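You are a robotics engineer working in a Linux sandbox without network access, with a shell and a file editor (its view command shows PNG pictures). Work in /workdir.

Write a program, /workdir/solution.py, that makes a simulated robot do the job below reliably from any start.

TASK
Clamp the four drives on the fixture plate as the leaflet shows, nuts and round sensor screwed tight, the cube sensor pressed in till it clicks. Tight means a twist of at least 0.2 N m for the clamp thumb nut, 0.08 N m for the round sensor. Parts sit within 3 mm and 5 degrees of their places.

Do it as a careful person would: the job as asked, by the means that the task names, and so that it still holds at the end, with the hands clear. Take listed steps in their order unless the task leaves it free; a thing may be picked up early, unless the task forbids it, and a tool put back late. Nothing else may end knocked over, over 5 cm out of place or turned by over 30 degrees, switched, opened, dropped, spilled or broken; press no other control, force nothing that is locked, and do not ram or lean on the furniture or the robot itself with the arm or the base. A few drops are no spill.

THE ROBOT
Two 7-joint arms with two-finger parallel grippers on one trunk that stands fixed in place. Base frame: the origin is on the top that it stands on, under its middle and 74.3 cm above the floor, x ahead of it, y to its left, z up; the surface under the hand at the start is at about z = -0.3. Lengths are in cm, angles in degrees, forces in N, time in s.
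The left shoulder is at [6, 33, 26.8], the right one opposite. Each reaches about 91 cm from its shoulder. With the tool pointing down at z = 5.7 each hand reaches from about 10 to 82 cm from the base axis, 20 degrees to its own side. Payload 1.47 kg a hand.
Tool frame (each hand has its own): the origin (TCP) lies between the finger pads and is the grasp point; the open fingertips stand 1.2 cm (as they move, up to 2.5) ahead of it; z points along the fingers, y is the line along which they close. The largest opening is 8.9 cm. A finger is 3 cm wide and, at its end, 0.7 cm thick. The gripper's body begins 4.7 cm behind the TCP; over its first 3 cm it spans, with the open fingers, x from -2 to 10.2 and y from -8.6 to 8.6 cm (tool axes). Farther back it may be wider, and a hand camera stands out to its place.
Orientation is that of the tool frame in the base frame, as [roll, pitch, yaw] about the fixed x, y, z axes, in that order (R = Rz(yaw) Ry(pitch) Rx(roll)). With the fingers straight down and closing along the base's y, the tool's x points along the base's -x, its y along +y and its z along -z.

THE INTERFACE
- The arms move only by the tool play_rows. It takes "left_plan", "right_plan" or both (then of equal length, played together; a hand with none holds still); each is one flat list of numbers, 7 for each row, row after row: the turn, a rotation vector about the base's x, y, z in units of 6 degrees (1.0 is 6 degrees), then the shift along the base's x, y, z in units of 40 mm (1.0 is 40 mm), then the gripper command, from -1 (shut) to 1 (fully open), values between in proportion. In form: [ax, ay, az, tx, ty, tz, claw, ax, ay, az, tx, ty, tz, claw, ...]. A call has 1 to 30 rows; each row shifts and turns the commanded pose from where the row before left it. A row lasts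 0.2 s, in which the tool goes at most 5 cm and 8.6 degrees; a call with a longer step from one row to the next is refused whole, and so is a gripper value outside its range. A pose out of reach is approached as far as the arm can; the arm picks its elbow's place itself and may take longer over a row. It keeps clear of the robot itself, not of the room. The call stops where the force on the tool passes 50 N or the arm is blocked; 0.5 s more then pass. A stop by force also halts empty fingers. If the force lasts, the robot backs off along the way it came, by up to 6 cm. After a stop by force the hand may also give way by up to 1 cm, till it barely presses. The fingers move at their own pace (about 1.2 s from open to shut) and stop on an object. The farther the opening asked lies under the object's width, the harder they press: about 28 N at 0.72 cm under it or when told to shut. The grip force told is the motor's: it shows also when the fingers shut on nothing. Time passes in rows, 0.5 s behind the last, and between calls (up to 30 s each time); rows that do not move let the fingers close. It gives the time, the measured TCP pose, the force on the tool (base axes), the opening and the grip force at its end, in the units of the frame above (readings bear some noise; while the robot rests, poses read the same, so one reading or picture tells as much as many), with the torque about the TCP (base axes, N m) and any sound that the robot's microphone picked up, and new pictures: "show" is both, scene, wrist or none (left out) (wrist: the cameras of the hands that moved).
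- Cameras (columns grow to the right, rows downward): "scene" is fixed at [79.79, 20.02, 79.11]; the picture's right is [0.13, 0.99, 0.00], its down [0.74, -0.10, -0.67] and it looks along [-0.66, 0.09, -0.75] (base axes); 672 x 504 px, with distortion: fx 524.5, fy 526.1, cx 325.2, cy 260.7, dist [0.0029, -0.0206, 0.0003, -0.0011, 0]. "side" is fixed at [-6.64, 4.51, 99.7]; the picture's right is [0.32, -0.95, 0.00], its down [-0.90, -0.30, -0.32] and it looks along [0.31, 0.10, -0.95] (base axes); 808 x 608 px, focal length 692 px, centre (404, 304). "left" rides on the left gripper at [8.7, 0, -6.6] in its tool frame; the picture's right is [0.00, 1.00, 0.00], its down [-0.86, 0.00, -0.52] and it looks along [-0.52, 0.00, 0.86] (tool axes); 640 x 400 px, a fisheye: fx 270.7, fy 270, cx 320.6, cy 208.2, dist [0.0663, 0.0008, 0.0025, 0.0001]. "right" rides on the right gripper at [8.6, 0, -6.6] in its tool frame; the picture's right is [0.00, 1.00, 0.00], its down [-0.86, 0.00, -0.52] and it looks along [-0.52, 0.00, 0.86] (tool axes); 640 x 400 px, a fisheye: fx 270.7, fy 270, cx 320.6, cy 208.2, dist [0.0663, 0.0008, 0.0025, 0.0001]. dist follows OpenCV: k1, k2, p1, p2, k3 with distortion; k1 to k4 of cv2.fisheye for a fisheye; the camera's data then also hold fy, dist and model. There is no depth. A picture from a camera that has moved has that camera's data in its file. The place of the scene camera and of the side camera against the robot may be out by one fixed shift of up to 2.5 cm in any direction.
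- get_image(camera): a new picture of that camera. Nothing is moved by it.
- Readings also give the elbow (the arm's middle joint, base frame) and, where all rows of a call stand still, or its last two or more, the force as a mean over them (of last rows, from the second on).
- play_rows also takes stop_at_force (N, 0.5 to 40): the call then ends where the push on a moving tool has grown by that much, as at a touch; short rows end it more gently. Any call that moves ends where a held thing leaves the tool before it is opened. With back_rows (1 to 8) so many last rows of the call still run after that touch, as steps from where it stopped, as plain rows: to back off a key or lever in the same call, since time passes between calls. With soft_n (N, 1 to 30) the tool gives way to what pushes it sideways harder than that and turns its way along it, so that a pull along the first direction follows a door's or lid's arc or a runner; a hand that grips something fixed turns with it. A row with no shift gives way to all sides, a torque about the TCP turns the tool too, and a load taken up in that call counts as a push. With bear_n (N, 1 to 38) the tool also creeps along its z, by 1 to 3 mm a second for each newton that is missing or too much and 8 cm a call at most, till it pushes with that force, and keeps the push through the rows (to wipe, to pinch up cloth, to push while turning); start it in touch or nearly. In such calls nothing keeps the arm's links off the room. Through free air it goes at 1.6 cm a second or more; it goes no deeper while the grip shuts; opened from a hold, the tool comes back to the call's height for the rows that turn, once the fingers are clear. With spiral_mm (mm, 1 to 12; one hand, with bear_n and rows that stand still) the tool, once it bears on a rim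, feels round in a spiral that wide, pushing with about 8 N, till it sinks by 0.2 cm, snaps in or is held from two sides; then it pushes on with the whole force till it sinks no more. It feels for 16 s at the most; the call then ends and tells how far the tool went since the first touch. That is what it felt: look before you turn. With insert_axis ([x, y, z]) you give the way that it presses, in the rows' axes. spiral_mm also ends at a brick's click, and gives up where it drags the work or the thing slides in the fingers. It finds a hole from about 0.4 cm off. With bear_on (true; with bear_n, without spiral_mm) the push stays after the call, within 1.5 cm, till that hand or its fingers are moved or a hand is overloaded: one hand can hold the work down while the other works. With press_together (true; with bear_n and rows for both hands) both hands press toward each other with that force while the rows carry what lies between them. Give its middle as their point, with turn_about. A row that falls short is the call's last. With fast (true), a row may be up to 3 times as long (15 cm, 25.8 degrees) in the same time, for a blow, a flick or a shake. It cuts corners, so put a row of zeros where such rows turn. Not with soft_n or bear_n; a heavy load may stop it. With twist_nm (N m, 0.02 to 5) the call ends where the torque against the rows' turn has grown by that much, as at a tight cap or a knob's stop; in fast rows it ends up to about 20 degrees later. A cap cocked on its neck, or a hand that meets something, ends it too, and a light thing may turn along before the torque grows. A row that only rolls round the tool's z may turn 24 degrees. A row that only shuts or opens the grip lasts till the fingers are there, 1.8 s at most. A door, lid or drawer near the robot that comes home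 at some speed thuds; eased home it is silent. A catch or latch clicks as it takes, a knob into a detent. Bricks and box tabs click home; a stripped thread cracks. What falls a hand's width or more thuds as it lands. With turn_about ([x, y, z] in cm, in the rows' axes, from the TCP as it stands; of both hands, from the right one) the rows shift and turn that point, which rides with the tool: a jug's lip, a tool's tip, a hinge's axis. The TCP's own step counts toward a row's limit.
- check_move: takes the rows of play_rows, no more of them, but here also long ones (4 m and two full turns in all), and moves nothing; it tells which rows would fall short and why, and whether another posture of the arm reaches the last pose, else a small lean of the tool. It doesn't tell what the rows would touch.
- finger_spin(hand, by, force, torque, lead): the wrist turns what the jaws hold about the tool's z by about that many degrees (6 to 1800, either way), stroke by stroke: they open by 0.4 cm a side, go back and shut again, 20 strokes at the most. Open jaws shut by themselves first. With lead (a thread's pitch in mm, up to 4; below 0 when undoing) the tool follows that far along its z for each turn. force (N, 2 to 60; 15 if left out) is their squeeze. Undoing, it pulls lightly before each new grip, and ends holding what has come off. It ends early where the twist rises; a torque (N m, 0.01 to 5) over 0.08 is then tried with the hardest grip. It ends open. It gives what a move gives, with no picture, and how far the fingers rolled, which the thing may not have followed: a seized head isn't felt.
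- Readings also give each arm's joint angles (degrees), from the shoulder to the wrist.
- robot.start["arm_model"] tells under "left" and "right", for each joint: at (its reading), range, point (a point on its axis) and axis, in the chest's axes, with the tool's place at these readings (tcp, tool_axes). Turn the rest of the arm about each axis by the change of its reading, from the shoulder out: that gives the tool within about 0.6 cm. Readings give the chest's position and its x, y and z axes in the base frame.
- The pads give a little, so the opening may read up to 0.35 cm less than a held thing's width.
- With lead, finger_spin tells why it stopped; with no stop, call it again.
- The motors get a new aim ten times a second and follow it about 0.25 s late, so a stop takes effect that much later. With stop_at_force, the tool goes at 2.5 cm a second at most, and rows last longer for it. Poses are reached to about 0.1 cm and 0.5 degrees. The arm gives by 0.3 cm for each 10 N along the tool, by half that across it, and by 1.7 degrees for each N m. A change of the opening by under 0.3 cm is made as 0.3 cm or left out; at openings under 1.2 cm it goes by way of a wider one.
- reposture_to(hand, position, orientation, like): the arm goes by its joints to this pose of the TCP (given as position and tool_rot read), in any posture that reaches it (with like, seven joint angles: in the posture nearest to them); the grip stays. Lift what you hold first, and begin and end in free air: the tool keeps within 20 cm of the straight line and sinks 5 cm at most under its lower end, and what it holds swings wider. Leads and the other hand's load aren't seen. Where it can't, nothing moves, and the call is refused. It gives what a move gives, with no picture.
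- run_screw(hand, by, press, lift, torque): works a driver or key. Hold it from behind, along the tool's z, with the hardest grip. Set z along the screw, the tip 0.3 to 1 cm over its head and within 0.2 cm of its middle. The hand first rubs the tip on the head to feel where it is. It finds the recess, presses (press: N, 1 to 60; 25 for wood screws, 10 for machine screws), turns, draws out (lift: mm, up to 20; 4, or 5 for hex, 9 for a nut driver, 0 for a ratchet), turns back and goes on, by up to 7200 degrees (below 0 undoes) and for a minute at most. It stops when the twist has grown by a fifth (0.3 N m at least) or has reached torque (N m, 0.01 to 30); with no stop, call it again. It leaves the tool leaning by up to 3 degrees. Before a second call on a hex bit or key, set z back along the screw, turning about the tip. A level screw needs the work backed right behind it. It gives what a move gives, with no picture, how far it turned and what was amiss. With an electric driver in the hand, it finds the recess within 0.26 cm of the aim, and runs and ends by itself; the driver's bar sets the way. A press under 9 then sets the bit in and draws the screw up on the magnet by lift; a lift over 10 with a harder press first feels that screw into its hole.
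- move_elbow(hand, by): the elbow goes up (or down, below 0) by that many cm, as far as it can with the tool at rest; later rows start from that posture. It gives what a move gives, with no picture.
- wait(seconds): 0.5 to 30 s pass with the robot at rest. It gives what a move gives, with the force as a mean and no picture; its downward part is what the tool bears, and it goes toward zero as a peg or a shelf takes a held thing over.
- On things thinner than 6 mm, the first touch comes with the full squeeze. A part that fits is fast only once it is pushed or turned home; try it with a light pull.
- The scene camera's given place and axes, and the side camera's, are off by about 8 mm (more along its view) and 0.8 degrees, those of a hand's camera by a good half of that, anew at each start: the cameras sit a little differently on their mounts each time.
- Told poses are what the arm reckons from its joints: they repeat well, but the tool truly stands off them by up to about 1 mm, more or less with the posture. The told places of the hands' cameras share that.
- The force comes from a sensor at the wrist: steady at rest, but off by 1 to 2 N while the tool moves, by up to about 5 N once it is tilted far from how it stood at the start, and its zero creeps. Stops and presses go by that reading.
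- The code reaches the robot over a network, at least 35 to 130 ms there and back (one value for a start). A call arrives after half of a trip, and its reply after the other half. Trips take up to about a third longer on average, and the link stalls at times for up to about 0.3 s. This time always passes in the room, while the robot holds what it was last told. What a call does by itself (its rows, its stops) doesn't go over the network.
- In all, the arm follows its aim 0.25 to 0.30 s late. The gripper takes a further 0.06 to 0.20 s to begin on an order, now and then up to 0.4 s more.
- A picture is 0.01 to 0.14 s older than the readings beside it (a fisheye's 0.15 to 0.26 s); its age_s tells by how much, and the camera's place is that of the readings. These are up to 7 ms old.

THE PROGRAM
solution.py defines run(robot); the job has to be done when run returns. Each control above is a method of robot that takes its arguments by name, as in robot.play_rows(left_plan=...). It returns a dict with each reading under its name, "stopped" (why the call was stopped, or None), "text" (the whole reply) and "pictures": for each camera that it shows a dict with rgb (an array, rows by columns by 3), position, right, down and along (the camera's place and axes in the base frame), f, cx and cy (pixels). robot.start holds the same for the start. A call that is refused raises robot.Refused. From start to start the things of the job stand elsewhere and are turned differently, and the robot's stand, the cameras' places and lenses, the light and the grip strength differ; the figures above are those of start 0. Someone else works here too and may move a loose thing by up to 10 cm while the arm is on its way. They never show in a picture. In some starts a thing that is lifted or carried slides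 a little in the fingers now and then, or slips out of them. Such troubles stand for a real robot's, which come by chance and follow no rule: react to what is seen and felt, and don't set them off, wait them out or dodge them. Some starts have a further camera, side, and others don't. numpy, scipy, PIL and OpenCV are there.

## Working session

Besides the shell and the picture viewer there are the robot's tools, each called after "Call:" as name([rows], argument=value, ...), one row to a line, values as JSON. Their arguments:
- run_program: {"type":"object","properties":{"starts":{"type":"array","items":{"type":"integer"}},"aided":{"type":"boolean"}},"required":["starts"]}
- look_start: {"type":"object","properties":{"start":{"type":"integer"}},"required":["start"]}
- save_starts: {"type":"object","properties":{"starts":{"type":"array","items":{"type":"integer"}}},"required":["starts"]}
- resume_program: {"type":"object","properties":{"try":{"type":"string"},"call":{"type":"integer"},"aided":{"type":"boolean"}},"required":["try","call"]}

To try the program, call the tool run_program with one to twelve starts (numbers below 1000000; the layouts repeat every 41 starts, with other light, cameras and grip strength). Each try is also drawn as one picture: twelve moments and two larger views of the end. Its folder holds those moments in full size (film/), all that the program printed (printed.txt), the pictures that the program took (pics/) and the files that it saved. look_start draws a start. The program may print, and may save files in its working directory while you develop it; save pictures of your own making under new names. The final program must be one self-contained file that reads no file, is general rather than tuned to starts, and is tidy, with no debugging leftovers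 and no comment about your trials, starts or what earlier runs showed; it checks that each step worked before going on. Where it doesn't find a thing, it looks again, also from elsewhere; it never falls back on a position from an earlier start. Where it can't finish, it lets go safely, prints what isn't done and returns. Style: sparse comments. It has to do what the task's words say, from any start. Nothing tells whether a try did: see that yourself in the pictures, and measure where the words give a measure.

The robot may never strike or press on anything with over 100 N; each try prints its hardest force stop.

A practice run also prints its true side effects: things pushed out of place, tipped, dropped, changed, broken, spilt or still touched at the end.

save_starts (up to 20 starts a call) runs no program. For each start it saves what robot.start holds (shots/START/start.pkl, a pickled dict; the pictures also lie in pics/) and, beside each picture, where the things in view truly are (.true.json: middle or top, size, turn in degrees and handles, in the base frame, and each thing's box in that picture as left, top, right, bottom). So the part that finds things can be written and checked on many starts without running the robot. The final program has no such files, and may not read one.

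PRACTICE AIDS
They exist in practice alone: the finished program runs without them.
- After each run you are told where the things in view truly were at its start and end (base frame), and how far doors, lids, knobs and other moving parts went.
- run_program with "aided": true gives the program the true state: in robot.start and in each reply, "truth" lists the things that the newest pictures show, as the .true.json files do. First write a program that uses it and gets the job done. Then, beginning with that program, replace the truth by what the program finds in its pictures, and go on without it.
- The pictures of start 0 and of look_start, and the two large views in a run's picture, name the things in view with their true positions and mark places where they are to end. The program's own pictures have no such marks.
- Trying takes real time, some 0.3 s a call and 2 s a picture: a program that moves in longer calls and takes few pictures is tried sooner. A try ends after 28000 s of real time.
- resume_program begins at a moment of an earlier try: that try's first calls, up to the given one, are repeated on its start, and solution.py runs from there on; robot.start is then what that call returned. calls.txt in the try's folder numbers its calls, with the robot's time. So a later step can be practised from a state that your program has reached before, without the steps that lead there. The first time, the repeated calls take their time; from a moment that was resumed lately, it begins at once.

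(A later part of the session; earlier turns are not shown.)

```bash
cd /workdir && cp -r src src_034 && cat src/a_geom.py src/b_arm.py src/c_shapes.py
```

```text
"""Builds the drive fixture: round sensor, combs, drives, sleeves, bar, nuts, cube sensor.

Lengths are in cm. A pose is a 4 x 4 matrix in the base frame unless it says otherwise.
"""
import contextlib
import copy
import functools
import itertools

import cv2
import numpy as np
from scipy import ndimage
from scipy.spatial.transform import Rotation

X, Y, Z = np.eye(3)
SIDES = (Z, X, -X, Y, -Y, -Z)
HANDS = ("left", "right")


# ---------------------------------------------------------------- geometry

def unit(v):
    v = np.asarray(v, float)
    return v / (np.linalg.norm(v, axis=-1, keepdims=True) + 1e-12)


def norm(v):
    return np.linalg.norm(v, axis=-1)


def pose(p=(0, 0, 0), R=np.eye(3)):
    T = np.eye(4)
    T[:3, :3], T[:3, 3] = R, p
    return T


def shift(x=0.0, y=0.0, z=0.0):
    return pose((x, y, z))


def turn(axis, degrees):
    return pose(R=Rotation.from_rotvec(unit(axis) * np.radians(degrees)).as_matrix())


def flat(x, y, z, yaw):
    return shift(x, y, z) @ turn(Z, yaw)


def inv(T):
    return pose(-T[:3, :3].T @ T[:3, 3], T[:3, :3].T)


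def apply(T, P):
    return np.asarray(P, float) @ T[:3, :3].T + T[:3, 3]


def about(point, T):
    return pose(point) @ T @ pose(-np.asarray(point))


def twist(x):
    return pose(x[:3], Rotation.from_rotvec(x[3:6]).as_matrix())


def untwist(T):
    return np.r_[T[:3, 3], Rotation.from_matrix(T[:3, :3]).as_rotvec()]


def yaw_of(T):
    return np.degrees(np.arctan2(T[1, 0], T[0, 0]))


def tilt_of(T):
    return np.degrees(np.arccos(np.clip(T[2, 2], -1, 1)))


def wrap(degrees, period=360.0):
    return (degrees + period / 2) % period - period / 2


def gap(A, B):
    """Distance and angle between two poses."""
    x = untwist(inv(A) @ B)
    return norm(x[:3]), np.degrees(norm(x[3:]))


def blend(A, B, share):
    return A @ twist(untwist(inv(A) @ B) * share)


def side_up(T):
    return max(SIDES, key=lambda side: side @ T[2, :3])


def is_level(T):
    return np.abs(T[2, :3]).max() > 1 - 1e-7


DOWN = turn(Y, 180)
from a_geom import *  #dev


# ---------------------------------------------------------------- arm model

def spin(axis, angles):
    """Rotation matrices about a coordinate axis (1 is y, 2 is z)."""
    c, s = np.cos(angles), np.sin(angles)
    R = np.zeros(np.shape(angles) + (3, 3))
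    i, j = (axis + 1) % 3, (axis + 2) % 3
    R[..., axis, axis], R[..., i, i], R[..., j, j], R[..., j, i], R[..., i, j] = 1, c, c, s, -s
    return R


def beads(a, b, radius, count):
    return np.c_[np.linspace(a, b, count), np.full(count, radius)]


# Spheres (x, y, z, radius) that wrap each link, from its joint, with all joints at zero.
LINK_SPHERES = {
    0: beads((0, 2, 0), (0, -3, 0), 5.5, 2),
    1: np.r_[beads((0, -7.3, 0), (0, -7.3, 10.7), 5.4, 3), beads((0, 0, 10.7), (0, 0, 16), 5.1, 2)],
    2: np.r_[beads((0, 0, -8), (2, -2.8, -1), 4.9, 2), beads((5.25, -3, 0), (5.25, 3, 0), 4.8, 2)],
    3: np.r_[beads((0, 6.5, 0), (-6, 5.5, 8), 4.6, 3), beads((-7.75, 0, 9), (-7.75, 0, 15), 4.7, 2)],
    4: np.r_[beads((0, 0, -15), (0, 5, -6), 4.3, 3), beads((0, 5, 0), (0, 1.5, 0), 4.3, 2)],
    5: np.r_[beads((0, -2, 0), (-7.6, 0, -0.3), 4.5, 3), beads((-7.6, 0, 3), (-7.6, 0, 8), 4.4, 2)],
}
HAND_SPHERES = np.array([[0, 0, -13, 4.8], [0, 2, -8.5, 4.0], [0, -2, -8.5, 4.0], [8.7, 0, -8.2, 2.6],
                         [-4.4, 0, -10.2, 2.7], [0, 6, -5.5, 2.6], [0, -6, -5.5, 2.6], [0, 0, -0.5, 3.3]])
# Folded further, the forearm comes too near the shoulder.
MOST_ELBOW = 175.0


class Arm:
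    """Forward and inverse kinematics of one arm, from the model that the robot tells."""

    def __init__(self, model, chest):
        P, A = np.array(model["point"], float), unit(model["axis"])
        tool = pose(model["tcp"], np.array(model["tool_axes"]).T)
        for i, angle in enumerate(model["at"]):
            back = about(P[i], turn(A[i], -angle))
            P[i + 1:], A[i + 1:], tool = apply(back, P[i + 1:]), A[i + 1:] @ back[:3, :3].T, back @ tool
        self.axis = np.abs(A).argmax(1)
        self.sign = np.sign(A[np.arange(7), self.axis])
        self.shoulder = P[0] + chest
        self.offsets = np.diff(np.r_[P, [tool[:3, 3]]], axis=0) * [1, 0, 1]
        self.tool = np.round(tool[:3, :3])
        self.low, self.high = np.array(model["range"], float).T
        self.high[3] = min(self.high[3], MOST_ELBOW)

    def frames(self, Q):
        Q = np.radians(np.atleast_2d(Q)) * self.sign
        R, p = np.eye(3), np.tile(self.shoulder, (len(Q), 1))
        turns, points = [], [p]
        for i in range(7):
            R = R @ spin(self.axis[i], Q[:, i])
            p = p + R @ self.offsets[i]
            turns.append(R)
            points.append(p)
        return turns + [R @ self.tool], points

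    def forward(self, q):
        R, p = self.frames(q)
        return pose(p[7][0], R[7][0])

    def spheres(self, Q):
        """Centres, radii and link numbers of the spheres that wrap the arm and its hand."""
        R, p = self.frames(Q)
        sets = {**LINK_SPHERES, 7: HAND_SPHERES}
        centres = [s[:, :3] @ R[k].transpose(0, 2, 1) + p[k][:, None] for k, s in sets.items()]
        return (np.concatenate(centres, 1), np.concatenate([s[:, 3] for s in sets.values()]),
                np.concatenate([np.full(len(s), k) for k, s in sets.items()]))

    def slack(self, Q):
        return np.minimum(Q - self.low, self.high - Q)

    def solve(self, T, step=6.0):
        """All postures that reach a pose, sampled along the last joint."""
        q7 = np.tile(np.radians(np.arange(self.low[6] + 1, self.high[6], step)), 4)
        side, flip = (np.repeat(v, len(q7) // 4) for v in ([1, 1, -1, -1], [1, -1, 1, -1]))
        R7 = T[:3, :3] @ self.tool.T
        R6 = R7 @ spin(2, -q7)
        reach = T[:3, 3] - R7 @ self.offsets[6] - R6 @ self.offsets[5] - self.shoulder
        upper, fore = self.offsets[1] + self.offsets[2], self.offsets[3]
        with np.errstate(invalid="ignore"):
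            bend = np.arccos(((reach ** 2).sum(1) - upper @ upper - fore @ fore) / (2 * norm(upper) * norm(fore)))
            q4 = bend + np.arctan2(upper[0], upper[2]) - np.arctan2(fore[0], fore[2])
            a = upper @ spin(1, q4) + fore
            b = np.einsum("nji,nj->ni", R6, reach)
            q6 = side * np.arccos(a[:, 2] / np.hypot(b[:, 0], b[:, 2])) - np.arctan2(b[:, 0], b[:, 2])
            b = np.einsum("nij,nj->ni", spin(1, q6), b)
            q5 = np.arctan2(a[:, 1], a[:, 0]) - np.arctan2(b[:, 1], b[:, 0])
            R3 = R6 @ spin(1, -q6) @ spin(2, -q5) @ spin(1, -q4)
            q2 = flip * np.arccos(R3[:, 2, 2])
        q1 = np.arctan2(flip * R3[:, 1, 2], flip * R3[:, 0, 2])
        q3 = np.arctan2(flip * R3[:, 2, 1], -flip * R3[:, 2, 0])
        Q = np.degrees(np.c_[q1, q2, q3, q4, q5, q6, q7]) * self.sign
        Q = wrap(Q[np.isfinite(Q).all(1)])
        return Q[self.slack(Q).min(1) > 0]

    def follow(self, Q, T, rounds=3):
        """The nearest postures that reach a pose close by."""
        Q = np.array(np.atleast_2d(Q), float)
        for _ in range(rounds):
            R, p = self.frames(Q)
            axes = np.stack([R[i][:, :, self.axis[i]] * self.sign[i] for i in range(7)], 1)
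            J = np.concatenate([np.cross(axes, p[7][:, None] - np.stack(p[:7], 1)) / 30, axes], 2)
            miss = np.c_[(T[:3, 3] - p[7]) / 30, Rotation.from_matrix(T[:3, :3] @ R[7].transpose(0, 2, 1)).as_rotvec()]
            Q += np.degrees(J @ np.linalg.solve(J.transpose(0, 2, 1) @ J + 1e-4 * np.eye(6), miss[..., None]))[..., 0]
        return Q, norm(miss) < 0.01
from b_arm import *  #dev


# ---------------------------------------------------------------- shapes of the parts

class Solid:
    """A convex piece between two polygons with equally many corners."""

    def __init__(self, low, high, paint, drawn="all"):
        self.low, self.high = low, high = np.asarray(low, float), np.asarray(high, float)
        self.paint, self.drawn = paint, drawn
        self.centre = np.r_[low, high].mean(0)
        self.radius = norm(np.r_[low, high] - self.centre).max()
        lid = np.cross(low[1] - low[0], low[2] - low[1])
        normals = unit(np.r_[np.cross(np.roll(low, -1, 0) - low, high - low), [lid, lid]])
        points = np.r_[low, low[:1], high[:1]]
        self.normals = normals * np.sign(((points - self.centre) * normals).sum(1))[:, None]
        self.levels = (self.normals * points).sum(1)

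    def moved(self, T):
        return Solid(apply(T, self.low), apply(T, self.high), self.paint, self.drawn)

    def holds(self, P):
        return (P @ self.normals.T <= self.levels).all(1)

    def hides(self, P, eye, margin=0.0):
        sight, away = eye - P, eye - self.centre
        hidden = (sight @ away) ** 2 > (sight ** 2).sum(1) * (away @ away - (self.radius + 2 * margin) ** 2)
        if not hidden.any():
            return hidden
        room, rate = self.levels + margin - 0.01 - P[hidden] @ self.normals.T, sight[hidden] @ self.normals.T + 1e-9
        enter = np.where(rate < 0, room / rate, 0).max(1, initial=0)
        leave = np.where(rate > 0, room / rate, 1).min(1, initial=1)
        hidden[hidden] = enter < leave
        return hidden

    def edges(self):
        n, N = len(self.low), self.normals
        for i in range(n if self.drawn else 0):
            yield self.high[i], self.high[(i + 1) % n], N[i], N[-1]
            if self.drawn != "top":
                yield self.low[i], self.high[i], N[i], N[(i - 1) % n]
            if self.drawn == "all":
                yield self.low[i], self.low[(i + 1) % n], N[i], N[-2]

    def skin(self, spacing):
        """Scattered points of the surface and their normals."""
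        a, b, c, d = self.low, np.roll(self.low, -1, 0), np.roll(self.high, -1, 0), self.high
        triangles = np.concatenate([np.stack(np.broadcast_arrays(*t), 1)
                                    for t in ((a, b, c), (a, c, d), (a, b, a.mean(0)), (c, d, d.mean(0)))])
        normals = np.r_[self.normals[:-2], self.normals[:-2], np.repeat(self.normals[-2:], len(a), 0)]
        area = np.cumsum(norm(np.cross(triangles[:, 1] - triangles[:, 0], triangles[:, 2] - triangles[:, 0]))) / 2
        index = np.searchsorted(area, np.arange(0, area[-1], spacing ** 2))
        shares = np.random.default_rng(0).dirichlet([1, 1, 1], len(index))
        return np.einsum("nk,nkj->nj", shares, triangles[index]), normals[index]


def prism(outline, z0, z1, paint, drawn="all"):
    outline = np.asarray(outline, float)
    return Solid(*(np.c_[outline, np.full(len(outline), z)] for z in (z0, z1)), paint, drawn)


def block(x0, x1, y0, y1, z0, z1, paint, drawn="all"):
    return prism([(x0, y0), (x1, y0), (x1, y1), (x0, y1)], z0, z1, paint, drawn)


def rod(radius, z0, z1, paint, drawn="all", at=(0, 0), sides=32):
    angles = np.arange(sides) * 2 * np.pi / sides
    return prism(radius * np.c_[np.cos(angles), np.sin(angles)] + at, z0, z1, paint, drawn)


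def rail(axis, start, end, profile, paint):
    """A profile drawn out along x (axis 0) or y (axis 1)."""
    return Solid(*(np.insert(np.array(profile, float), axis, v, 1) for v in (start, end)), paint)


class Shape:
    """Edge and surface samples of a part, and the coarse bodies (centre, half size, round) that bound it."""

    def __init__(self, solids, spacing, bodies=None, is_round=False):
        self.solids, self.spacing, self.is_round = solids, spacing, is_round
        self.corners = np.concatenate([np.r_[s.low, s.high] for s in solids])
        low, high = self.corners.min(0), self.corners.max(0)
        self.centre, self.half = (low + high) / 2, (high - low) / 2
        self.bodies = bodies or [(self.centre, self.half, is_round)]
        rows, paints, skins, skin_paints = [], [], [], []
        for solid in solids:
            others = [s for s in solids if s is not solid]
            for a, b, n1, n2 in solid.edges():
                count = max(1, round(norm(b - a) / spacing))
                P = a + np.outer((np.arange(count) + 0.5) / count, b - a)
                P = P[~self.seam(P, n1, n2, [s for s in others if s.paint == solid.paint])]
                rows += [(*p, *((b - a) / count), *n1, *n2) for p in P]
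                paints += [solid.paint] * len(P)
            P, N = solid.skin(1.6 * spacing)
            bare = ~np.any([s.holds(P + 0.004 * N) for s in others] + [np.zeros(len(P), bool)], 0)
            skins.append(np.c_[P, N][bare])
            skin_paints += [solid.paint] * bare.sum()
        self.points, self.steps, self.n1, self.n2 = np.split(np.array(rows), 4, 1)
        self.smooth = (self.n1 * self.n2).sum(1) > 0.9
        self.skin, self.skin_normals = np.split(np.concatenate(skins), 2, 1)
        self.paints, self.skin_paints = np.array(paints), np.array(skin_paints)

    @staticmethod
    def seam(P, n1, n2, others):
        """Where a face runs on flush into another piece, so that no edge shows."""
        def inside(offset):
            return np.any([s.holds(P + 0.02 * offset) for s in others] + [np.zeros(len(P), bool)], 0)
        return (inside(n1 - n2) | inside(n2 - n1)) & ~inside(n1 + n2)

    def hides(self, P, eye):
        hidden = np.zeros(len(P), bool)
        near = norm(np.cross(unit(eye - P), self.centre - P)) < norm(self.half)
        if near.any():
            hidden[near] = np.any([s.hides(P[near], eye) for s in self.solids], 0)
        return hidden


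PLATE_TOP, STUD_X, STUD_TOP, COLLAR_TOP = 1.2, 7.2, 11.25, 1.5
BOSS, BOSS_TOP, BOSS_STUD_TOP = (7.4, -5.2), 2.4, 2.9
POCKET_Y, POCKET_FLOOR, RIM_TOP = 4.8, 1.3, 1.6
SLOTS, SLOT_FLOOR = (-3.9, -1.3, 1.3, 3.9), 0.8
SLEEVE_SEAT, SLEEVE_LENGTH, BAR_THICKNESS, CLIP_TOP = 1.78, 7.32, 1.2, 1.6
BAR_SEAT = SLEEVE_SEAT + SLEEVE_LENGTH
RACK_FLOOR, BOARD_TOP, PEGS = 0.6, 0.6, ((-2.8, 6.2), (2.8, 6.2))
# The leaflet's order, toward the round sensor.
DRIVES = ("red", "yellow", "blue", "green")


def plate_shape():
    solids = [block(-9, 9, -6.8, 6.8, 0, PLATE_TOP - 0.06, "pale", "top"), rod(1.0, PLATE_TOP, BOSS_TOP, "steel", at=BOSS),
              rod(0.25, BOSS_TOP, BOSS_STUD_TOP, "steel", "", BOSS, 8)]
    bodies = [((0, 0, RIM_TOP / 2), (9, 6.8, RIM_TOP / 2), False), ((*BOSS, BOSS_TOP / 2), (1, 1, BOSS_TOP / 2), True)]
    for side in (-1, 1):
        at = (side * STUD_X, 0)
        solids += [rod(1.25, PLATE_TOP, COLLAR_TOP, "steel", at=at), rod(0.4, COLLAR_TOP, STUD_TOP, "steel", "upper", at)]
        bodies.append(((*at, STUD_TOP / 2), (0.4, 0.4, STUD_TOP / 2), True))
        for axis, length, inner in ((0, 5.75, 1.05), (1, 1.45, 5.35)):
            profile = np.array([(0, PLATE_TOP), (0.4, PLATE_TOP), (0.4, RIM_TOP), (0.15, RIM_TOP), (0, RIM_TOP - 0.15)])
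            wall = rail(axis, -length, length, profile + [inner, 0], "steel")
            solids += [wall.moved(flat(0, side * POCKET_Y, 0, yaw)) for yaw in (0, 180)]
    return Shape(solids, 0.25, bodies)


def comb_shape():
    solids = [rail(0, -5.3, 5.3, [(-1, 0), (-0.25, 0), (-0.25, 2.75), (-0.5, 3), (-1, 3)], "cream"),
              block(-5.3, 5.3, -0.25, 1, 0, SLOT_FLOOR, "cream")]
    for x in (-2.6, 0, 2.6):
        tooth = np.array([(-0.88, SLOT_FLOOR), (0.88, SLOT_FLOOR), (0.88, 2.75), (0.64, 3), (-0.64, 3), (-0.88, 2.75)])
        solids.append(rail(1, -0.25, 1, tooth + [x, 0], "cream"))
    for side in (-1, 1):
        tooth = np.array([(4.32, SLOT_FLOOR), (5.3, SLOT_FLOOR), (5.3, 3), (4.56, 3), (4.32, 2.75)])
        solids.append(rail(1, -0.25, 1, tooth * [side, 1], "cream"))
    return Shape(solids, 0.2)


def bar_shape():
    top = BAR_THICKNESS
    wall = rail(0, -1.13, 1.13, [(0.83, top + 0.02), (1.13, top + 0.02), (1.13, CLIP_TOP), (0.83, CLIP_TOP)], "dark")
    return Shape([block(-8.6, 8.6, -1.5, 1.5, top - 0.03, top, "pale", "top"),
                  block(-8.6, 8.6, -1.5, 1.5, 0.03, top - 0.03, "steel", ""), block(-8.6, 8.6, -1.5, 1.5, 0.03, 0, "pale", "top")]
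                 + [rod(0.5, *face, "hole", "top", (x, 0)) for x in (-STUD_X, STUD_X) for face in ((top, top + 0.005), (0, -0.005))]
                 + [wall.moved(turn(Z, yaw)) for yaw in (0, 90, 180, 270)], 0.2,
                 [((0, 0, top / 2), (8.6, 1.5, top / 2), False), ((0, 0, CLIP_TOP / 2), (1.13, 1.13, CLIP_TOP / 2), False)])


def drive_shape(paint):
    return Shape([block(-0.34, 0.34, -5, 5, 0, 7, paint), block(-0.348, -0.34, -2.8, 2.8, 1.7, 5, "label", ""),
                  block(-0.22, 0.22, 5, 5.008, 0.8, 5.2, "hole", "")], 0.25)


SHAPES = {
    "plate": plate_shape(),
    "comb": comb_shape(),
    "bar": bar_shape(),
    "sleeve": Shape([rod(0.9, 0, SLEEVE_LENGTH, "black"), rod(0.5, -0.005, SLEEVE_LENGTH + 0.005, "hole")],
                    0.15, is_round=True),
    "nut": Shape([rod(0.8, 0, 0.7, "brass"), rod(1.33, 0.7, 1.9, "brass"), rod(0.44, -0.005, 1.905, "hole")],
                 0.12, is_round=True),
    "round": Shape([rod(0.93, 0, 0.8, "olive", sides=6), rod(0.8, 0.8, 2.5, "steel"), rod(0.81, 1.25, 2.15, "maroon"),
                    Solid(rod(0.8, 2.5, 2.6, "steel").low, rod(0.7, 2.5, 2.6, "steel").high, "steel", "top"),
                    rod(0.28, 2.6, 3.1, "olive", sides=16)], 0.1, is_round=True),
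    "cube": Shape([block(-0.785, 0.785, -0.785, 0.785, 0, 1.585, "purple"), rod(0.26, 1.6, 2.2, "olive", sides=16)], 0.1),
    "board": Shape([block(-5, 5, -9, 9, 0, BOARD_TOP, "dark")], 0.4,
                   [((0, 0, BOARD_TOP / 2), (5, 9, BOARD_TOP / 2), False)] + [((*p, 1.1), (0.4, 0.4, 1.1), True) for p in PEGS]),
    "rack": Shape([block(-5.5, 5.5, -6, 6, 0, RACK_FLOOR, "dark"), block(-4.75, 4.75, -5.5, 5.5, RACK_FLOOR, 2.4, "dark", "")],
                  0.4, [((0, 0, 0.3), (5.5, 6, 0.3), False), ((0, 0, 1.2), (4.75, 5.5, 1.2), False)]),
    **{colour: drive_shape("brass" if colour == "yellow" else colour) for colour in DRIVES},
}
# What the two holders come stocked with.
STOCK = {
    "rack": [(colour, shift(x, 0, RACK_FLOOR)) for colour, x in zip(("yellow", "green", "red", "blue"), SLOTS)],
    "board": [("sleeve", shift(*peg, BOARD_TOP)) for peg in PEGS],
}
SHAPES.update({f"full {holder}": Shape(SHAPES[holder].solids + [s.moved(T) for kind, T in stock for s in SHAPES[kind].solids], 0.35)
               for holder, stock in STOCK.items()})
BOSS_SHAPE = Shape(SHAPES["plate"].solids[1:3], 0.12)

FULL_OPENING = 8.9


def tip_reach(opening):
    """How far the fingertips stand ahead of the TCP; they swing forward as they close."""
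    return np.sqrt(5.5 ** 2 - (opening / 2 - 0.9) ** 2) - 3.07


def finger_solids(opening):
    y, z = opening / 2, tip_reach(opening)
    finger = [block(-1.5, 1.5, y, y + 0.7, z - 3.8, z, "dark"), block(-1.3, 1.3, y + 0.7, y + 1.35, z - 4.5, z - 1.2, "dark", ""),
              block(-1.9, 1.9, y - 0.3 if y > 1 else y + 0.1, y + 6, z - 8, z - 3.7, "dark", "")]
    return finger + [s.moved(turn(Z, 180)) for s in finger]


def pads_shape(opening):
    """The fingertips, of which only the silhouette shows."""
    y, z = opening / 2, tip_reach(opening)
    finger = [block(-1.42, 1.42, y, y + 0.2, z - 3.2, z - 0.15, "dark", "upper"),
              block(-1.47, 1.47, y + 0.2, y + 0.7, z - 1.1, z - 0.11, "dark", "upper"),
              block(-1.47, 1.47, y + 0.2, y + 1.3, z - 4, z - 1.1, "dark", "")]
    shape = Shape(finger + [s.moved(turn(Z, 180)) for s in finger], 0.1)
    shape.smooth[:] = True
    return shape


def shell(low, high, spacing):
    """Points on the faces of a box."""
    axes = [np.linspace(a, b, int(np.ceil((b - a) / spacing)) + 1) for a, b in zip(low, high)]
    P = np.stack(np.meshgrid(*axes), -1).reshape(-1, 3)
    return P[(np.isclose(P, low) | np.isclose(P, high)).any(1)]


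@functools.lru_cache(None)
def hand_points(openings):
    """Points on the fingers, and on the rest of the hand, in the tool frame."""
    fingers, links = [], []
    for opening in openings:
        y, z = opening / 2, tip_reach(opening)
        fingers += [shell((-1.45, y, z - 3.8), (1.45, y + 0.7, z - 0.03), 0.7),
                    shell((-1.3, y + 1.35, z - 4.5), (1.3, y + 1.35, z - 1.2), 0.7)]
        links += [shell((-1.5, y + out, z - back), (1.5, y + out, z - back), 0.75)
                  for out, back in ((1.8, 4.5), (2.4, 5.1), (3, 5.7), (3.7, 6), (4.4, 6.3), (5.1, 6.5), (5.1, 7.5))]
    fingers, links = np.concatenate(fingers), np.concatenate(links)
    wrist = shell((-4.3, -5, -16), (3.6, 5, -9), 1.3)
    rest = [links, links * [1, -1, 1], shell((-2.2, -5.3, -8), (2.2, 5.3, -4.7), 1.1),
            wrist[norm(wrist[:, :2]) < 5.6], shell((7, -1.6, -10), (10.5, 1.6, -6), 1.1),
            shell((-5.9, -1.6, -12.2), (-3.5, 1.6, -8.1), 1.2), np.linspace((3.5, 0, -11), (7, 0, -8.5), 5)]
    return np.r_[fingers, fingers * [1, -1, 1]], np.concatenate(rest)
```

```bash
cd /workdir && cat src/d_vision.py src/f_world.py
```

```text
from c_shapes import *  #dev


# ---------------------------------------------------------------- pictures

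BENCH_COLOUR = np.array([110.0, 135.0, 155.0])


def paint_masks(rgb):
    """For each paint, the pixels of a white-balanced picture that may show it."""
    r, g, b = np.moveaxis(np.log(rgb + 8), -1, 0)
    warm, cool, light = r - g, b - g, rgb.max(-1)
    grey = (np.abs(warm) < 0.13) & (np.abs(cool) < 0.17) & (cool - warm < 0.19)
    whitish = (warm > -0.09) & (warm < 0.15) & (cool > -0.25) & (cool - warm < 0.1) & (light > 45)
    dark = (light < 88) & (np.abs(warm) < 0.25) & (np.abs(cool) < 0.2) & ((cool - warm < 0.22) | (light < 50))
    return {
        "bench": (warm < -0.07) & (cool > 0.03) & (cool < 0.27) & (cool - warm > 0.17) & (light > 55),
        "pale": grey & (light > 75),
        "cream": whitish * np.where(warm - 2 * cool > 0.03, np.float32(1), np.float32(0.4)),
        "label": (np.abs(warm) < 0.2) & (np.abs(cool) < 0.25),
        "dark": dark,
        "black": dark * np.where(light < 52, np.float32(1), np.float32(0.6)),
        "red": (warm > 0.33) & (cool > -0.4) & (cool < 0.25),
        "maroon": (warm > 0.08) & (cool > -0.2) & (cool < warm + 0.07) & (cool < 0.35) & (light > 38),
        "olive": (warm > -0.2) & (warm < 0.42) & (cool < -0.08) & (light > 30),
        "brass": (warm > -0.06) & (warm < 0.42) & (cool < np.where(light > 200, -0.15, -0.33)) & (light > 35),
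        "green": (warm < -0.2) & (cool < -0.12) & (light > 35),
        "blue": (cool > 0.3) & (warm < 0.02) & (light > 45),
        "purple": (warm > 0.1) & (cool > 0.18) & (cool > 0.8 * warm) & (light > 38),
    }


class View:
    """A picture from a hand's fisheye camera, with what of the robot stood in it."""

    def __init__(self, picture, hand):
        self.hand, self.rgb = hand, picture["rgb"]
        axes = Rotation.from_matrix(np.c_[picture["right"], picture["down"], picture["along"]]).as_matrix()
        self.told = pose(picture["position"], axes)
        self.focal = np.array([picture["f"], picture["fy"]])
        self.middle = np.array([picture["cx"], picture["cy"]]) - 0.5
        self.bend = np.r_[1, picture["dist"]][::-1]
        self.tool, self.fingers = hand.pose, finger_solids(hand.opening)
        self.load = hand.load and (hand.load, hand.pose @ hand.held)
        self.spheres = []
        for side in (hand, hand.other):
            C, r, link = side.arm.spheres(side.joints)
            self.spheres += list(np.c_[C[0], r][(link < 5) | (side is not hand)]) + list(beads(C[0, 0], C[0, 0] - 24 * Z, 5.5, 5))

    @property
    def camera(self):
        return self.told @ self.hand.mount

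    @property
    def eye(self):
        return self.camera[:3, 3]

    def image(self):
        burnt = np.clip((self.rgb.min(-1, keepdims=True) - 215.0) / 30, 0, 1)
        gains = self.hand.gains + burnt * (self.hand.gains.mean() - self.hand.gains)
        return cv2.GaussianBlur(np.float32(self.rgb * gains), (0, 0), 0.6)

    def masks(self):
        return paint_masks(self.image)

    def project(self, P):
        L = apply(inv(self.camera), P)
        aside = np.hypot(L[..., 0], L[..., 1]) + 1e-12
        angle = np.arctan2(aside, L[..., 2])
        return L[..., :2] * (angle * np.polyval(self.bend, angle ** 2) / aside)[..., None] * self.focal + self.middle

    def rays(self, pixels):
        """Sight lines in the camera's axes."""
        v = (pixels - self.middle) / self.focal
        angle = radius = norm(v) + 1e-12
        for _ in range(15):
            angle = radius / np.polyval(self.bend, angle ** 2)
        return np.c_[v * (np.sin(angle) / radius)[:, None], np.cos(angle)]

    def frames(self, pixels):
        return (pixels > 2).all(-1) & (pixels < np.array(self.rgb.shape[1::-1]) - 3).all(-1) & (norm(pixels - self.middle) < 305)

    def lookup(self, mask, pixels):
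        column, row = np.moveaxis(np.clip(pixels + 0.5, 0, np.array(mask.shape[1::-1]) - 1).astype(int), -1, 0)
        return mask[row, column]

    def sees(self, P, others=(), margin=0.0):
        """Which points lie in the picture, hidden neither by the robot nor by the given (part, pose) pairs."""
        seen, eye, back = self.frames(self.project(P)), self.eye, inv(self.tool)
        for solid in self.fingers:
            seen[seen] = ~solid.hides(apply(back, P[seen]), apply(back, eye), margin)
        sight, spheres = P[seen] - eye, np.array(self.spheres)
        ahead = unit(sight) @ (spheres[:, :3] - eye).T
        seen[seen] = ~((ahead > 0) & (ahead < norm(sight)[:, None])
                       & (norm(spheres[:, :3] - eye) ** 2 - ahead ** 2 < spheres[:, 3] ** 2)).any(1)
        for part, T in others:
            seen[seen] = ~part.shape.hides(apply(inv(T), P[seen]), apply(inv(T), eye))
        return seen

    def open_area(self):
        """The pixels that show the room rather than the robot."""
        rows, columns = self.rgb.shape[:2]
        pixels = np.stack(np.meshgrid(np.arange(1.5, columns, 4), np.arange(1.5, rows, 4)), -1)
        area = self.frames(pixels)
        area[area] = self.sees(apply(self.camera, 80 * self.rays(pixels[area])), [self.load] if self.load else [], 0.5)
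        return np.kron(area, np.ones((4, 4), bool))

    def shows(self, paints, pixels):
        """1 where a pixel shows its paint, 0 where it does not, NaN for paints that mirror or vanish."""
        shown = np.full(len(pixels), np.nan)
        for paint in set(paints) & set(self.masks):
            shown[paints == paint] = self.lookup(self.masks[paint], pixels[paints == paint])
        # Glare can burn these two white.
        shown[np.isin(paints, ("brass", "cream")) & (shown < 1) & (self.lookup(self.rgb, pixels).min(-1) > 225)] = 0.8
        return shown


# ---------------------------------------------------------------- fitting a shape to pictures

class Outline:
    """The edges of a shape that a view shows, and the picture's edges found across each of them."""

    def __init__(self, view, shape, T, others, reach):
        eye = apply(inv(T), view.eye)
        sight = unit(eye - shape.points)
        f1, f2 = (sight * shape.n1).sum(1), (sight * shape.n2).sum(1)
        rim = f1 * f2 < 0
        seen = rim | ((np.minimum(f1, f2) > 0.1) & ~shape.smooth)
        # Bright metal mirrors the bench along its lower edges.
        seen &= (shape.paints != "pale") | (f2 > 0)
        lifted = shape.points + 0.02 * unit(shape.n1 + shape.n2)
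        seen[seen] = view.sees(apply(T, lifted[seen]), others)
        seen[seen] = ~shape.hides(lifted[seen], eye)
        self.count = seen.sum()
        if not self.count:
            return
        P, centre, rim = apply(T, shape.points[seen]), apply(T, shape.centre), rim[seen]
        self.pixels = pixels = view.project(P)
        slopes = np.stack([view.project(P + 0.01 * axis) - pixels for axis in (X, Y, Z)], -1) / 0.01
        along = np.einsum("nij,nj->ni", slopes, shape.steps[seen] @ T[:3, :3].T)
        across = unit(along)[:, ::-1] * [1, -1]
        rate = np.einsum("ni,nij->nj", across, slopes)
        outward = np.sign((rate * ((shape.n1 + shape.n2)[seen] @ T[:3, :3].T)).sum(1, keepdims=True))
        self.across = across = across * outward
        self.rates = np.c_[rate, np.cross(P - centre, rate)] * outward
        self.weights = np.minimum(norm(along), 4) / 4 * np.where(rim, 1, 0.5) * np.where(shape.paints[seen] == "steel", 0.5, 1)

        span = int(np.clip(reach * norm(rate).max() + 4, 5, 45))
        spots = pixels[:, None] + np.arange(-span, span + 0.1, 0.5)[:, None] * across[:, None]
        colours = np.mean([cv2.remap(view.image, np.float32(spots + side * unit(along)[:, None]), None, cv2.INTER_CUBIC,
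                                     borderMode=cv2.BORDER_REPLICATE) for side in (-1, 0, 1)], 0)
        step = norm(colours[:, 4:] - colours[:, :-4])
        before, here, after = step[:, :-2], step[:, 1:-1], step[:, 2:]
        contrast = np.where((here > before) & (here >= after), here / (norm(colours[:, 3:-3]) + 60), 0)
        best = np.argsort(-contrast, 1)[:, :3 + span // 3]
        before, here, after, contrast = (np.take_along_axis(a, best, 1) for a in (before, here, after, contrast))
        self.offsets = (best + 3 + np.clip((after - before) / (4 * here - 2 * before - 2 * after + 1e-6), -1, 1)) / 2 - span
        inside = pixels[:, None] + (self.offsets - 1.6)[..., None] * across[:, None]
        wrong = view.shows(np.repeat(shape.paints[seen], best.shape[1]), inside.reshape(-1, 2)).reshape(best.shape) == 0
        self.trust = contrast ** 2 / (contrast ** 2 + 0.07 ** 2) * np.where(wrong, 0.35, 1) * (0.7 + np.minimum(contrast, 0.3))

    def agreement(self, x, blur):
        return self.trust * np.exp(-0.5 * ((self.offsets - (self.rates @ x)[:, None]) / blur) ** 2)

    def votes(self, moves, blur):
        """How well the edges agree after each of many small moves."""
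        grid = np.arange(-46, 47)
        table = (self.trust[..., None] * np.exp(-0.5 * ((self.offsets[..., None] - grid) / blur) ** 2)).max(1)
        index = np.clip(np.float32(self.rates) @ np.float32(moves.T) + 46.5, 0, 92).astype(np.intp)
        return self.weights @ np.take_along_axis(table, index, 1)


class Fit:
    """A shape's pose refined on pictures. `spread` has the expected errors as columns of shift and turn."""

    def __init__(self, views, shape, T, spread, others=()):
        self.pose = T
        self.edges = self.firmness = self.paint = self.evidence = self.total = 0.0
        sizes = norm(spread[:3].T) + norm(spread[3:].T) * shape.half.max()
        used = np.zeros(len(sizes))
        for stage, (reach, blurs) in enumerate(((2.5 * sizes.max(), (2.5, 2, 1.5)), (0.1, (2, 1.4, 1, 1)), (0, (1, 0.7, 0.7)))):
            self.outlines = outlines = [o for o in (Outline(v, shape, self.pose, others, reach) for v in views) if o.count]
            if not outlines:
                return
            u = np.zeros(len(sizes))
            if stage == 0:
                tries = np.random.default_rng(0).normal(0, 1, (1200, len(u))) * np.linspace(0, 1.6, 1200)[:, None]
                tries *= sizes > 0.25 * sizes.max()
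                votes = sum(o.votes(tries @ spread.T, 1.8) for o in outlines)
                u = tries[np.argmax(votes * (1 - 0.012 * (tries ** 2).sum(1)))]
            for blur in np.repeat(blurs, 2):
                H, g = np.eye(len(u)), -used
                for o in outlines:
                    share = o.agreement(spread @ u, blur)
                    share = share / (share.sum(1, keepdims=True) + 0.15) * o.weights[:, None] / blur ** 2
                    J = o.rates @ spread
                    H, g = H + J.T @ (J * share.sum(1, keepdims=True)), g + J.T @ (share * o.offsets).sum(1)
                u = np.linalg.solve(H, g)
            used = used + u
            self.pose = about(apply(self.pose, shape.centre), twist(spread @ u)) @ self.pose
        weights = np.concatenate([o.weights for o in outlines])
        agreement = np.concatenate([o.agreement(spread @ u, 1.0).max(1) for o in outlines])
        self.evidence, self.edges = weights.sum(), weights @ agreement / weights.sum()
        # The few edges that alone fix the pose in some direction count for more.
        J = np.concatenate([o.rates for o in outlines]) * np.sqrt(weights)[:, None] * np.repeat([1, 1 / shape.half.max()], 3)
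        self.firmness = np.average(agreement, weights=(J @ np.linalg.inv(J.T @ J + 300 * np.eye(6)) * J).sum(1))
        right, area = painted(views, shape, self.pose, others)
        if area.any():
            self.paint = np.exp(np.average(np.log((right + 0.05 * area + 0.2) / (1.05 * area + 0.7)), weights=np.sqrt(area)))
        self.total = (self.edges - 0.3) * self.evidence + 0.5 * (right - 0.3 * area).sum()

    @property
    def score(self):
        return self.edges * self.paint


def painted(views, shape, T, others):
    """For each paint, how much of its surface is seen in the right colour, and how much is seen at all."""
    colours = shape.skin_paints
    right, area = np.zeros((2, len(colours)))
    for view in views:
        eye = apply(inv(T), view.eye)
        lifted = shape.skin + 0.02 * shape.skin_normals
        facing = (unit(eye - shape.skin) * shape.skin_normals).sum(1)
        seen = (facing > 0.25) & np.isin(colours, list(view.masks))
        seen[seen] = view.sees(apply(T, lifted[seen]), others)
        seen[seen] = ~shape.hides(lifted[seen], eye)
        area[seen] += facing[seen] ** 2
        right[seen] += facing[seen] ** 2 * view.shows(colours[seen], view.project(apply(T, shape.skin[seen])))
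    return np.array([(right[colours == colour].sum(), area[colours == colour].sum()) for colour in set(colours)]).T


def leeway(aside, up, tilt, yaw, axes=np.eye(3)):
    """A spread for Fit, from cm and degrees."""
    return np.kron(np.eye(2), axes) * np.r_[np.broadcast_to(aside, 2), up, np.radians(np.r_[np.broadcast_to(tilt, 2), yaw])]


# ---------------------------------------------------------------- calibrating the hand cameras

def balance_white(views):
    """Gains that give the bench its usual colour."""
    pixels = np.concatenate([cv2.blur(v.rgb, (5, 5))[v.open_area][::23] for v in views]).astype(float)
    r, g, b = np.log(pixels + 8).T
    bench = (b - r > 0.1) & (b - r < 0.8) & (np.abs(b - g - 0.4 * (b - r)) < 0.1) & (pixels[:, 1] > 75)
    tint = b - r
    counts, bins = np.histogram(tint[bench], np.arange(0.1, 0.8, 0.01))
    counts = ndimage.gaussian_filter1d(counts.astype(float), 2.0)
    peaks = np.flatnonzero((counts == ndimage.maximum_filter1d(counts, 9)) & (counts > 0.2 * counts.max()))
    return BENCH_COLOUR / np.median(pixels[bench & (np.abs(tint - bins[peaks[-1]]) < 0.05)], 0)


def match_views(views):
    """Spots seen in two views: both views' numbers and both sight lines."""
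    sift, spots = cv2.SIFT_create(1500, contrastThreshold=0.012, enable_precise_upscale=True), []
    for view in views:
        mask = cv2.erode(np.uint8(view.open_area), np.ones((17, 17)))
        keys, looks = sift.detectAndCompute(cv2.cvtColor(view.rgb, cv2.COLOR_RGB2GRAY), mask)
        small = np.array([k.size < 8 for k in keys])
        spots.append((view.rays(np.array([k.pt for k in keys]))[small], np.sqrt(looks / looks.sum(1, keepdims=True))[small]))
    matches = []
    for i, j in itertools.combinations(range(len(views)), 2):
        (a, looks_a), (b, looks_b) = spots[i], spots[j]
        planes = unit(np.cross(a @ views[i].told[:3, :3].T, views[j].eye - views[i].eye))
        alike = np.where(np.abs(planes @ views[j].told[:3, :3] @ b.T) < 0.07, looks_a @ looks_b.T, 0)
        best, (second, first) = alike.argmax(1), np.partition(alike, -2, 1)[:, -2:].T
        good = (alike.argmax(0)[best] == np.arange(len(a))) & (first > 0.9) & (1 - first < 0.55 * (1 - second))
        matches += [(i, j, *a[k], *b[best[k]]) for k in np.flatnonzero(good)]
    matches = np.array(matches)
    return matches[:, :2].T.astype(int), np.stack([matches[:, 2:5], matches[:, 5:]])


def adjust_mounts(views, numbers, rays, anchors):
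    """Sets each camera's place on its hand so that matched sight lines meet.

    `anchors` has for each hand a point, in the told and in the true camera's axes.
    """
    hands = list(dict.fromkeys(v.hand for v in views))
    owner, told = np.array([hands.index(v.hand) for v in views]), np.array([v.told for v in views])
    prior = np.array([0.3, 0.3, 0.7, 0.007, 0.007, 0.007] * len(hands) + ([0.04] * 3 + [0.0006] * 3) * len(views))
    x, rows = np.zeros(len(prior)), np.arange(numbers.shape[1])

    def lines(nudge):
        moves = x.reshape(-1, 6)
        C = (told @ [twist(m + nudge) for m in moves[owner] + moves[len(hands):]])[numbers]
        return list(zip(C[..., :3, 3], np.einsum("snij,snj->sni", C[..., :3, :3], rays)))

    def miss(first, second):
        na, nb = np.cross(second[0] - first[0], first[1]), np.cross(second[0] - first[0], second[1])
        return (na * second[1]).sum(1) / np.hypot(norm(na), norm(nb)) * views[0].focal[0]

    for blur in (8, 4, 2, 1, 0.6, 0.4, 0.4, 0.4):
        first, second = lines(0)
        errors, J = miss(first, second), np.zeros((len(rows), len(x)))
        for k, nudge in enumerate(np.eye(6) * 1e-5):
            moved = lines(nudge)
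            for view, changed in zip(numbers, (miss(moved[0], second), miss(first, moved[1]))):
                for slot in (owner[view], len(hands) + view):
                    J[rows, 6 * slot + k] += (changed - errors) / 1e-5
        weights = 1 / (1 + (errors / blur) ** 2) ** 2 / blur ** 2
        H, g = J.T @ (J * weights[:, None]) + np.diag(prior ** -2), J.T @ (weights * errors) + x / prior ** 2
        for hand, (given, seen) in anchors.items():
            own = slice(6 * hands.index(hand), 6 * hands.index(hand) + 6)
            A = np.c_[np.eye(3), np.cross(np.eye(3), seen).T] / 0.015
            H[own, own] += A.T @ A
            g[own] += A.T @ (apply(twist(x[own]), seen) - given) / 0.015
        x -= np.linalg.solve(H, g)
    for hand, move in zip(hands, x.reshape(-1, 6)):
        hand.mount = twist(move)


def calibrate(views):
    """Finds both cameras' colour gains and true places."""
    numbers, rays = match_views(views)
    adjust_mounts(views, numbers, rays, {})
    anchors = {}
    for hand in {v.hand for v in views}:
        own = [v for v in views if v.hand is hand]
        hand.gains = balance_white(own)
        still = copy.copy(own[-1])
        still.rgb, still.fingers = np.mean([v.rgb for v in own], 0), []
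        found = Fit([still], pads_shape(hand.opening), still.tool, leeway(0.15, 0.35, 0.1, 0.1, still.tool[:3, :3]))
        if found.edges > 0.6:
            anchors[hand] = (inv(still.told) @ still.tool)[:3, 3], (inv(still.camera) @ found.pose)[:3, 3]
    adjust_mounts(views, numbers, rays, anchors)
from d_vision import *  #dev


# ---------------------------------------------------------------- what stands where

class Part:
    def __init__(self, kind, name):
        self.kind, self.name, self.shape = kind, name, SHAPES[kind]
        self.pose = self.last_seen = None

    def lay(self, T):
        """Notes the pose; a round part that lies has its y up, and a sleeve that stands has its z up."""
        up = T[2, :3]
        if self.shape.is_round and abs(up[2]) < 0.7:
            T = T @ turn(Z, -np.degrees(np.arctan2(up[0], up[1])))
        elif self.kind == "sleeve" and up[2] < 0:
            T = T @ about(self.shape.centre, DOWN)
        self.pose = T
        self.last_seen = self.centre

    @contextlib.contextmanager
    def imagined(self, T):
        here, self.pose = self.pose, T
        yield
        self.pose = here

    @property
    def centre(self):
        return apply(self.pose, self.shape.centre)

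    @property
    def top(self):
        return self.pose[2, 3] + self.pose[2, :3] @ self.shape.centre + np.abs(self.pose[2, :3]) @ self.shape.half

    def distance(self, P):
        local = apply(inv(self.pose), P)
        return np.min([body_distance(local - centre, half, is_round) for centre, half, is_round in self.shape.bodies], 0)


def body_distance(P, half, is_round):
    excess = np.abs(P) - half
    if is_round:
        excess = np.stack([np.hypot(P[..., 0], P[..., 1]) - half[0], excess[..., 2]], -1)
    return norm(np.maximum(excess, 0)) + np.minimum(excess.max(-1), 0)


# The bench is mapped on a grid; rows run along x and columns along y.
CELL = 0.4
GRID_LOW = np.array([-6.0, -36.0])
GRID = np.stack(np.meshgrid(np.arange(-6, 66, CELL), np.arange(-36, 96, CELL), indexing="ij"), -1)
FLOORS = {"board": BOARD_TOP, "rack": RACK_FLOOR, "plate": PLATE_TOP}
# The heights at which a fallen part can come to lie.
ANY_FLOOR = (0.0, BOARD_TOP, PLATE_TOP, BOSS_TOP, POCKET_FLOOR + 3, RACK_FLOOR + 7, BAR_SEAT, BAR_SEAT + BAR_THICKNESS)
HOLDER_FLOORS = {"sleeve": BOARD_TOP, **dict.fromkeys(DRIVES, RACK_FLOOR)}
CLUTTER_HEIGHT, LEAFLET_DEPTH, LEAFLET_LEAN, LEAFLET_NEAREST = 4.0, 12.0, np.radians(30), 40.0
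# How far from the line between the shoulders the arms may swing.
ROAM = 68.0
# The robot's mast and the feet of its arms: pose, half size, round.
ROBOT_BODIES = [(shift(0, 0, 4), (5.6, 5.6, 4.5), True), (shift(-1.8, 0, 9.8), (9.4, 2.8, 1.5), False),
                (shift(0, 0, 11) @ turn(Y, -15.3) @ shift(z=40), (2.4, 2.4, 40), True),
                (shift(-15, 0, 85), (12, 16, 14), False)]
for _y in (-33, 33):
    ROBOT_BODIES += [(shift(6, _y, 11), (5.2, 5.2, 11), True), (shift(5, _y, 0), (8.5, 6.5, 1.2), False)]


class World:
    """The known parts, the leaflets, and a map of whatever else stands on the bench."""

    def __init__(self):
        self.parts, self.bumps = [], []
        self.level = -0.5
        self.leaflets = (LEAFLET_NEAREST - GRID[..., 0]) * np.cos(LEAFLET_LEAN)
        self.bench = self.inland = self.clutter = self.bare = None

    def placed(self, without=()):
        return [p for p in self.parts if p.pose is not None and p not in without]

    def around(self, part):
        return [(p, p.pose) for p in self.placed([part])]

    @staticmethod
    def robot_distance(P):
        return np.min([body_distance(apply(inv(T), P), half, r) for T, half, r in ROBOT_BODIES], 0)

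    @staticmethod
    def berth_distance(P):
        """To the space round the feet of its arms that the robot keeps the hands out of."""
        return np.hypot(P[..., 0] - 6, np.abs(P[..., 1]) - 33) - np.interp(P[..., 2], (6, 11), (7.6, 6.6))

    def wall_distance(self, P):
        """To the leaning leaflets, to whatever rises behind them, and to the bounds of the arms' space."""
        feet = P - np.minimum((P[..., 2:] - self.level) * np.tan(LEAFLET_LEAN), LEAFLET_DEPTH) * X
        return np.minimum(on_map(self.leaflets, feet), ROAM - np.hypot(P[..., 0] - 6, np.maximum(np.abs(P[..., 1]) - 33, 0)))

    def part_distance(self, P, without=(), within=6.0):
        d = np.full(P.shape[:-1], within)
        for part in self.placed(without):
            close = norm(P - part.centre) < norm(part.shape.half) + within
            if close.any():
                d[close] = np.minimum(d[close], part.distance(P[close]))
        return d

    def distance(self, P, without=(), within=6.0):
        """From points to the nearest thing on the bench; exact only up to `within`."""
        height, d = P[..., 2] - self.level, self.wall_distance(P)
        if self.clutter is None:
            return np.minimum(d, height - STUD_TOP - 1)
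        low = height < STUD_TOP + 2 + within
        clutter = np.maximum(on_map(self.clutter, P[low]), height[low] - CLUTTER_HEIGHT)
        d[low] = np.min([d[low], clutter, self.part_distance(P[low], without, within)], 0)
        return np.min([d] + [p.distance(P) for p in self.placed(without) if p.top > self.level + STUD_TOP + 2], 0)

    def supports(self, part, T):
        """Whether a part in this pose rests on the bench or on another part, and does not run through one."""
        P = apply(T, part.shape.skin)
        holders = ("plate", "rack", "comb", "board") if part.kind in HOLDER_FLOORS else ("plate",)
        if (self.part_distance(P, [p for p in self.parts if p is part or p.kind in holders]) < -0.15).mean() > 0.12:
            return False
        low = P[P[:, 2] < P[:, 2].mean()]
        height = low[:, 2].min() - self.floor(part, T)
        return part.kind == "plate" or abs(height) < 0.4 or height > 0 and self.part_distance(low, [part]).min() < 0.3

    def floor(self, part, T):
        """The height of the bench, or of the flat thing on it, under the middle of a part in this pose."""
        below = apply(T, part.shape.centre) * [1, 1, 0] + (self.level + 0.3) * Z
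        return self.level + max((FLOORS.get(p.kind, 0) for p in self.placed([part]) if p.distance(below) < 0), default=0)

    def settled(self, part, T):
        """The pose made level and put on its floor, where it nearly is so already."""
        shape, up, centre = part.shape, side_up(T), apply(T, part.shape.centre)
        level = about(centre, pose(R=Rotation.align_vectors([Z], [T[:3, :3] @ up])[0].as_matrix())) @ T
        corners = apply(level, shape.corners)
        if norm(corners - apply(T, shape.corners)).max() > 0.2 or shape.is_round and not up[2]:
            return T
        floor = self.floor(part, T)
        drop = floor - corners[:, 2].min()
        return shift(z=drop) @ level if abs(drop) < (0.28 if floor > self.level else 0.4) else level


def on_map(values, P):
    return ndimage.map_coordinates(values, np.moveaxis((P[..., :2] - GRID_LOW) / CELL, -1, 0), order=1, mode="nearest")
```

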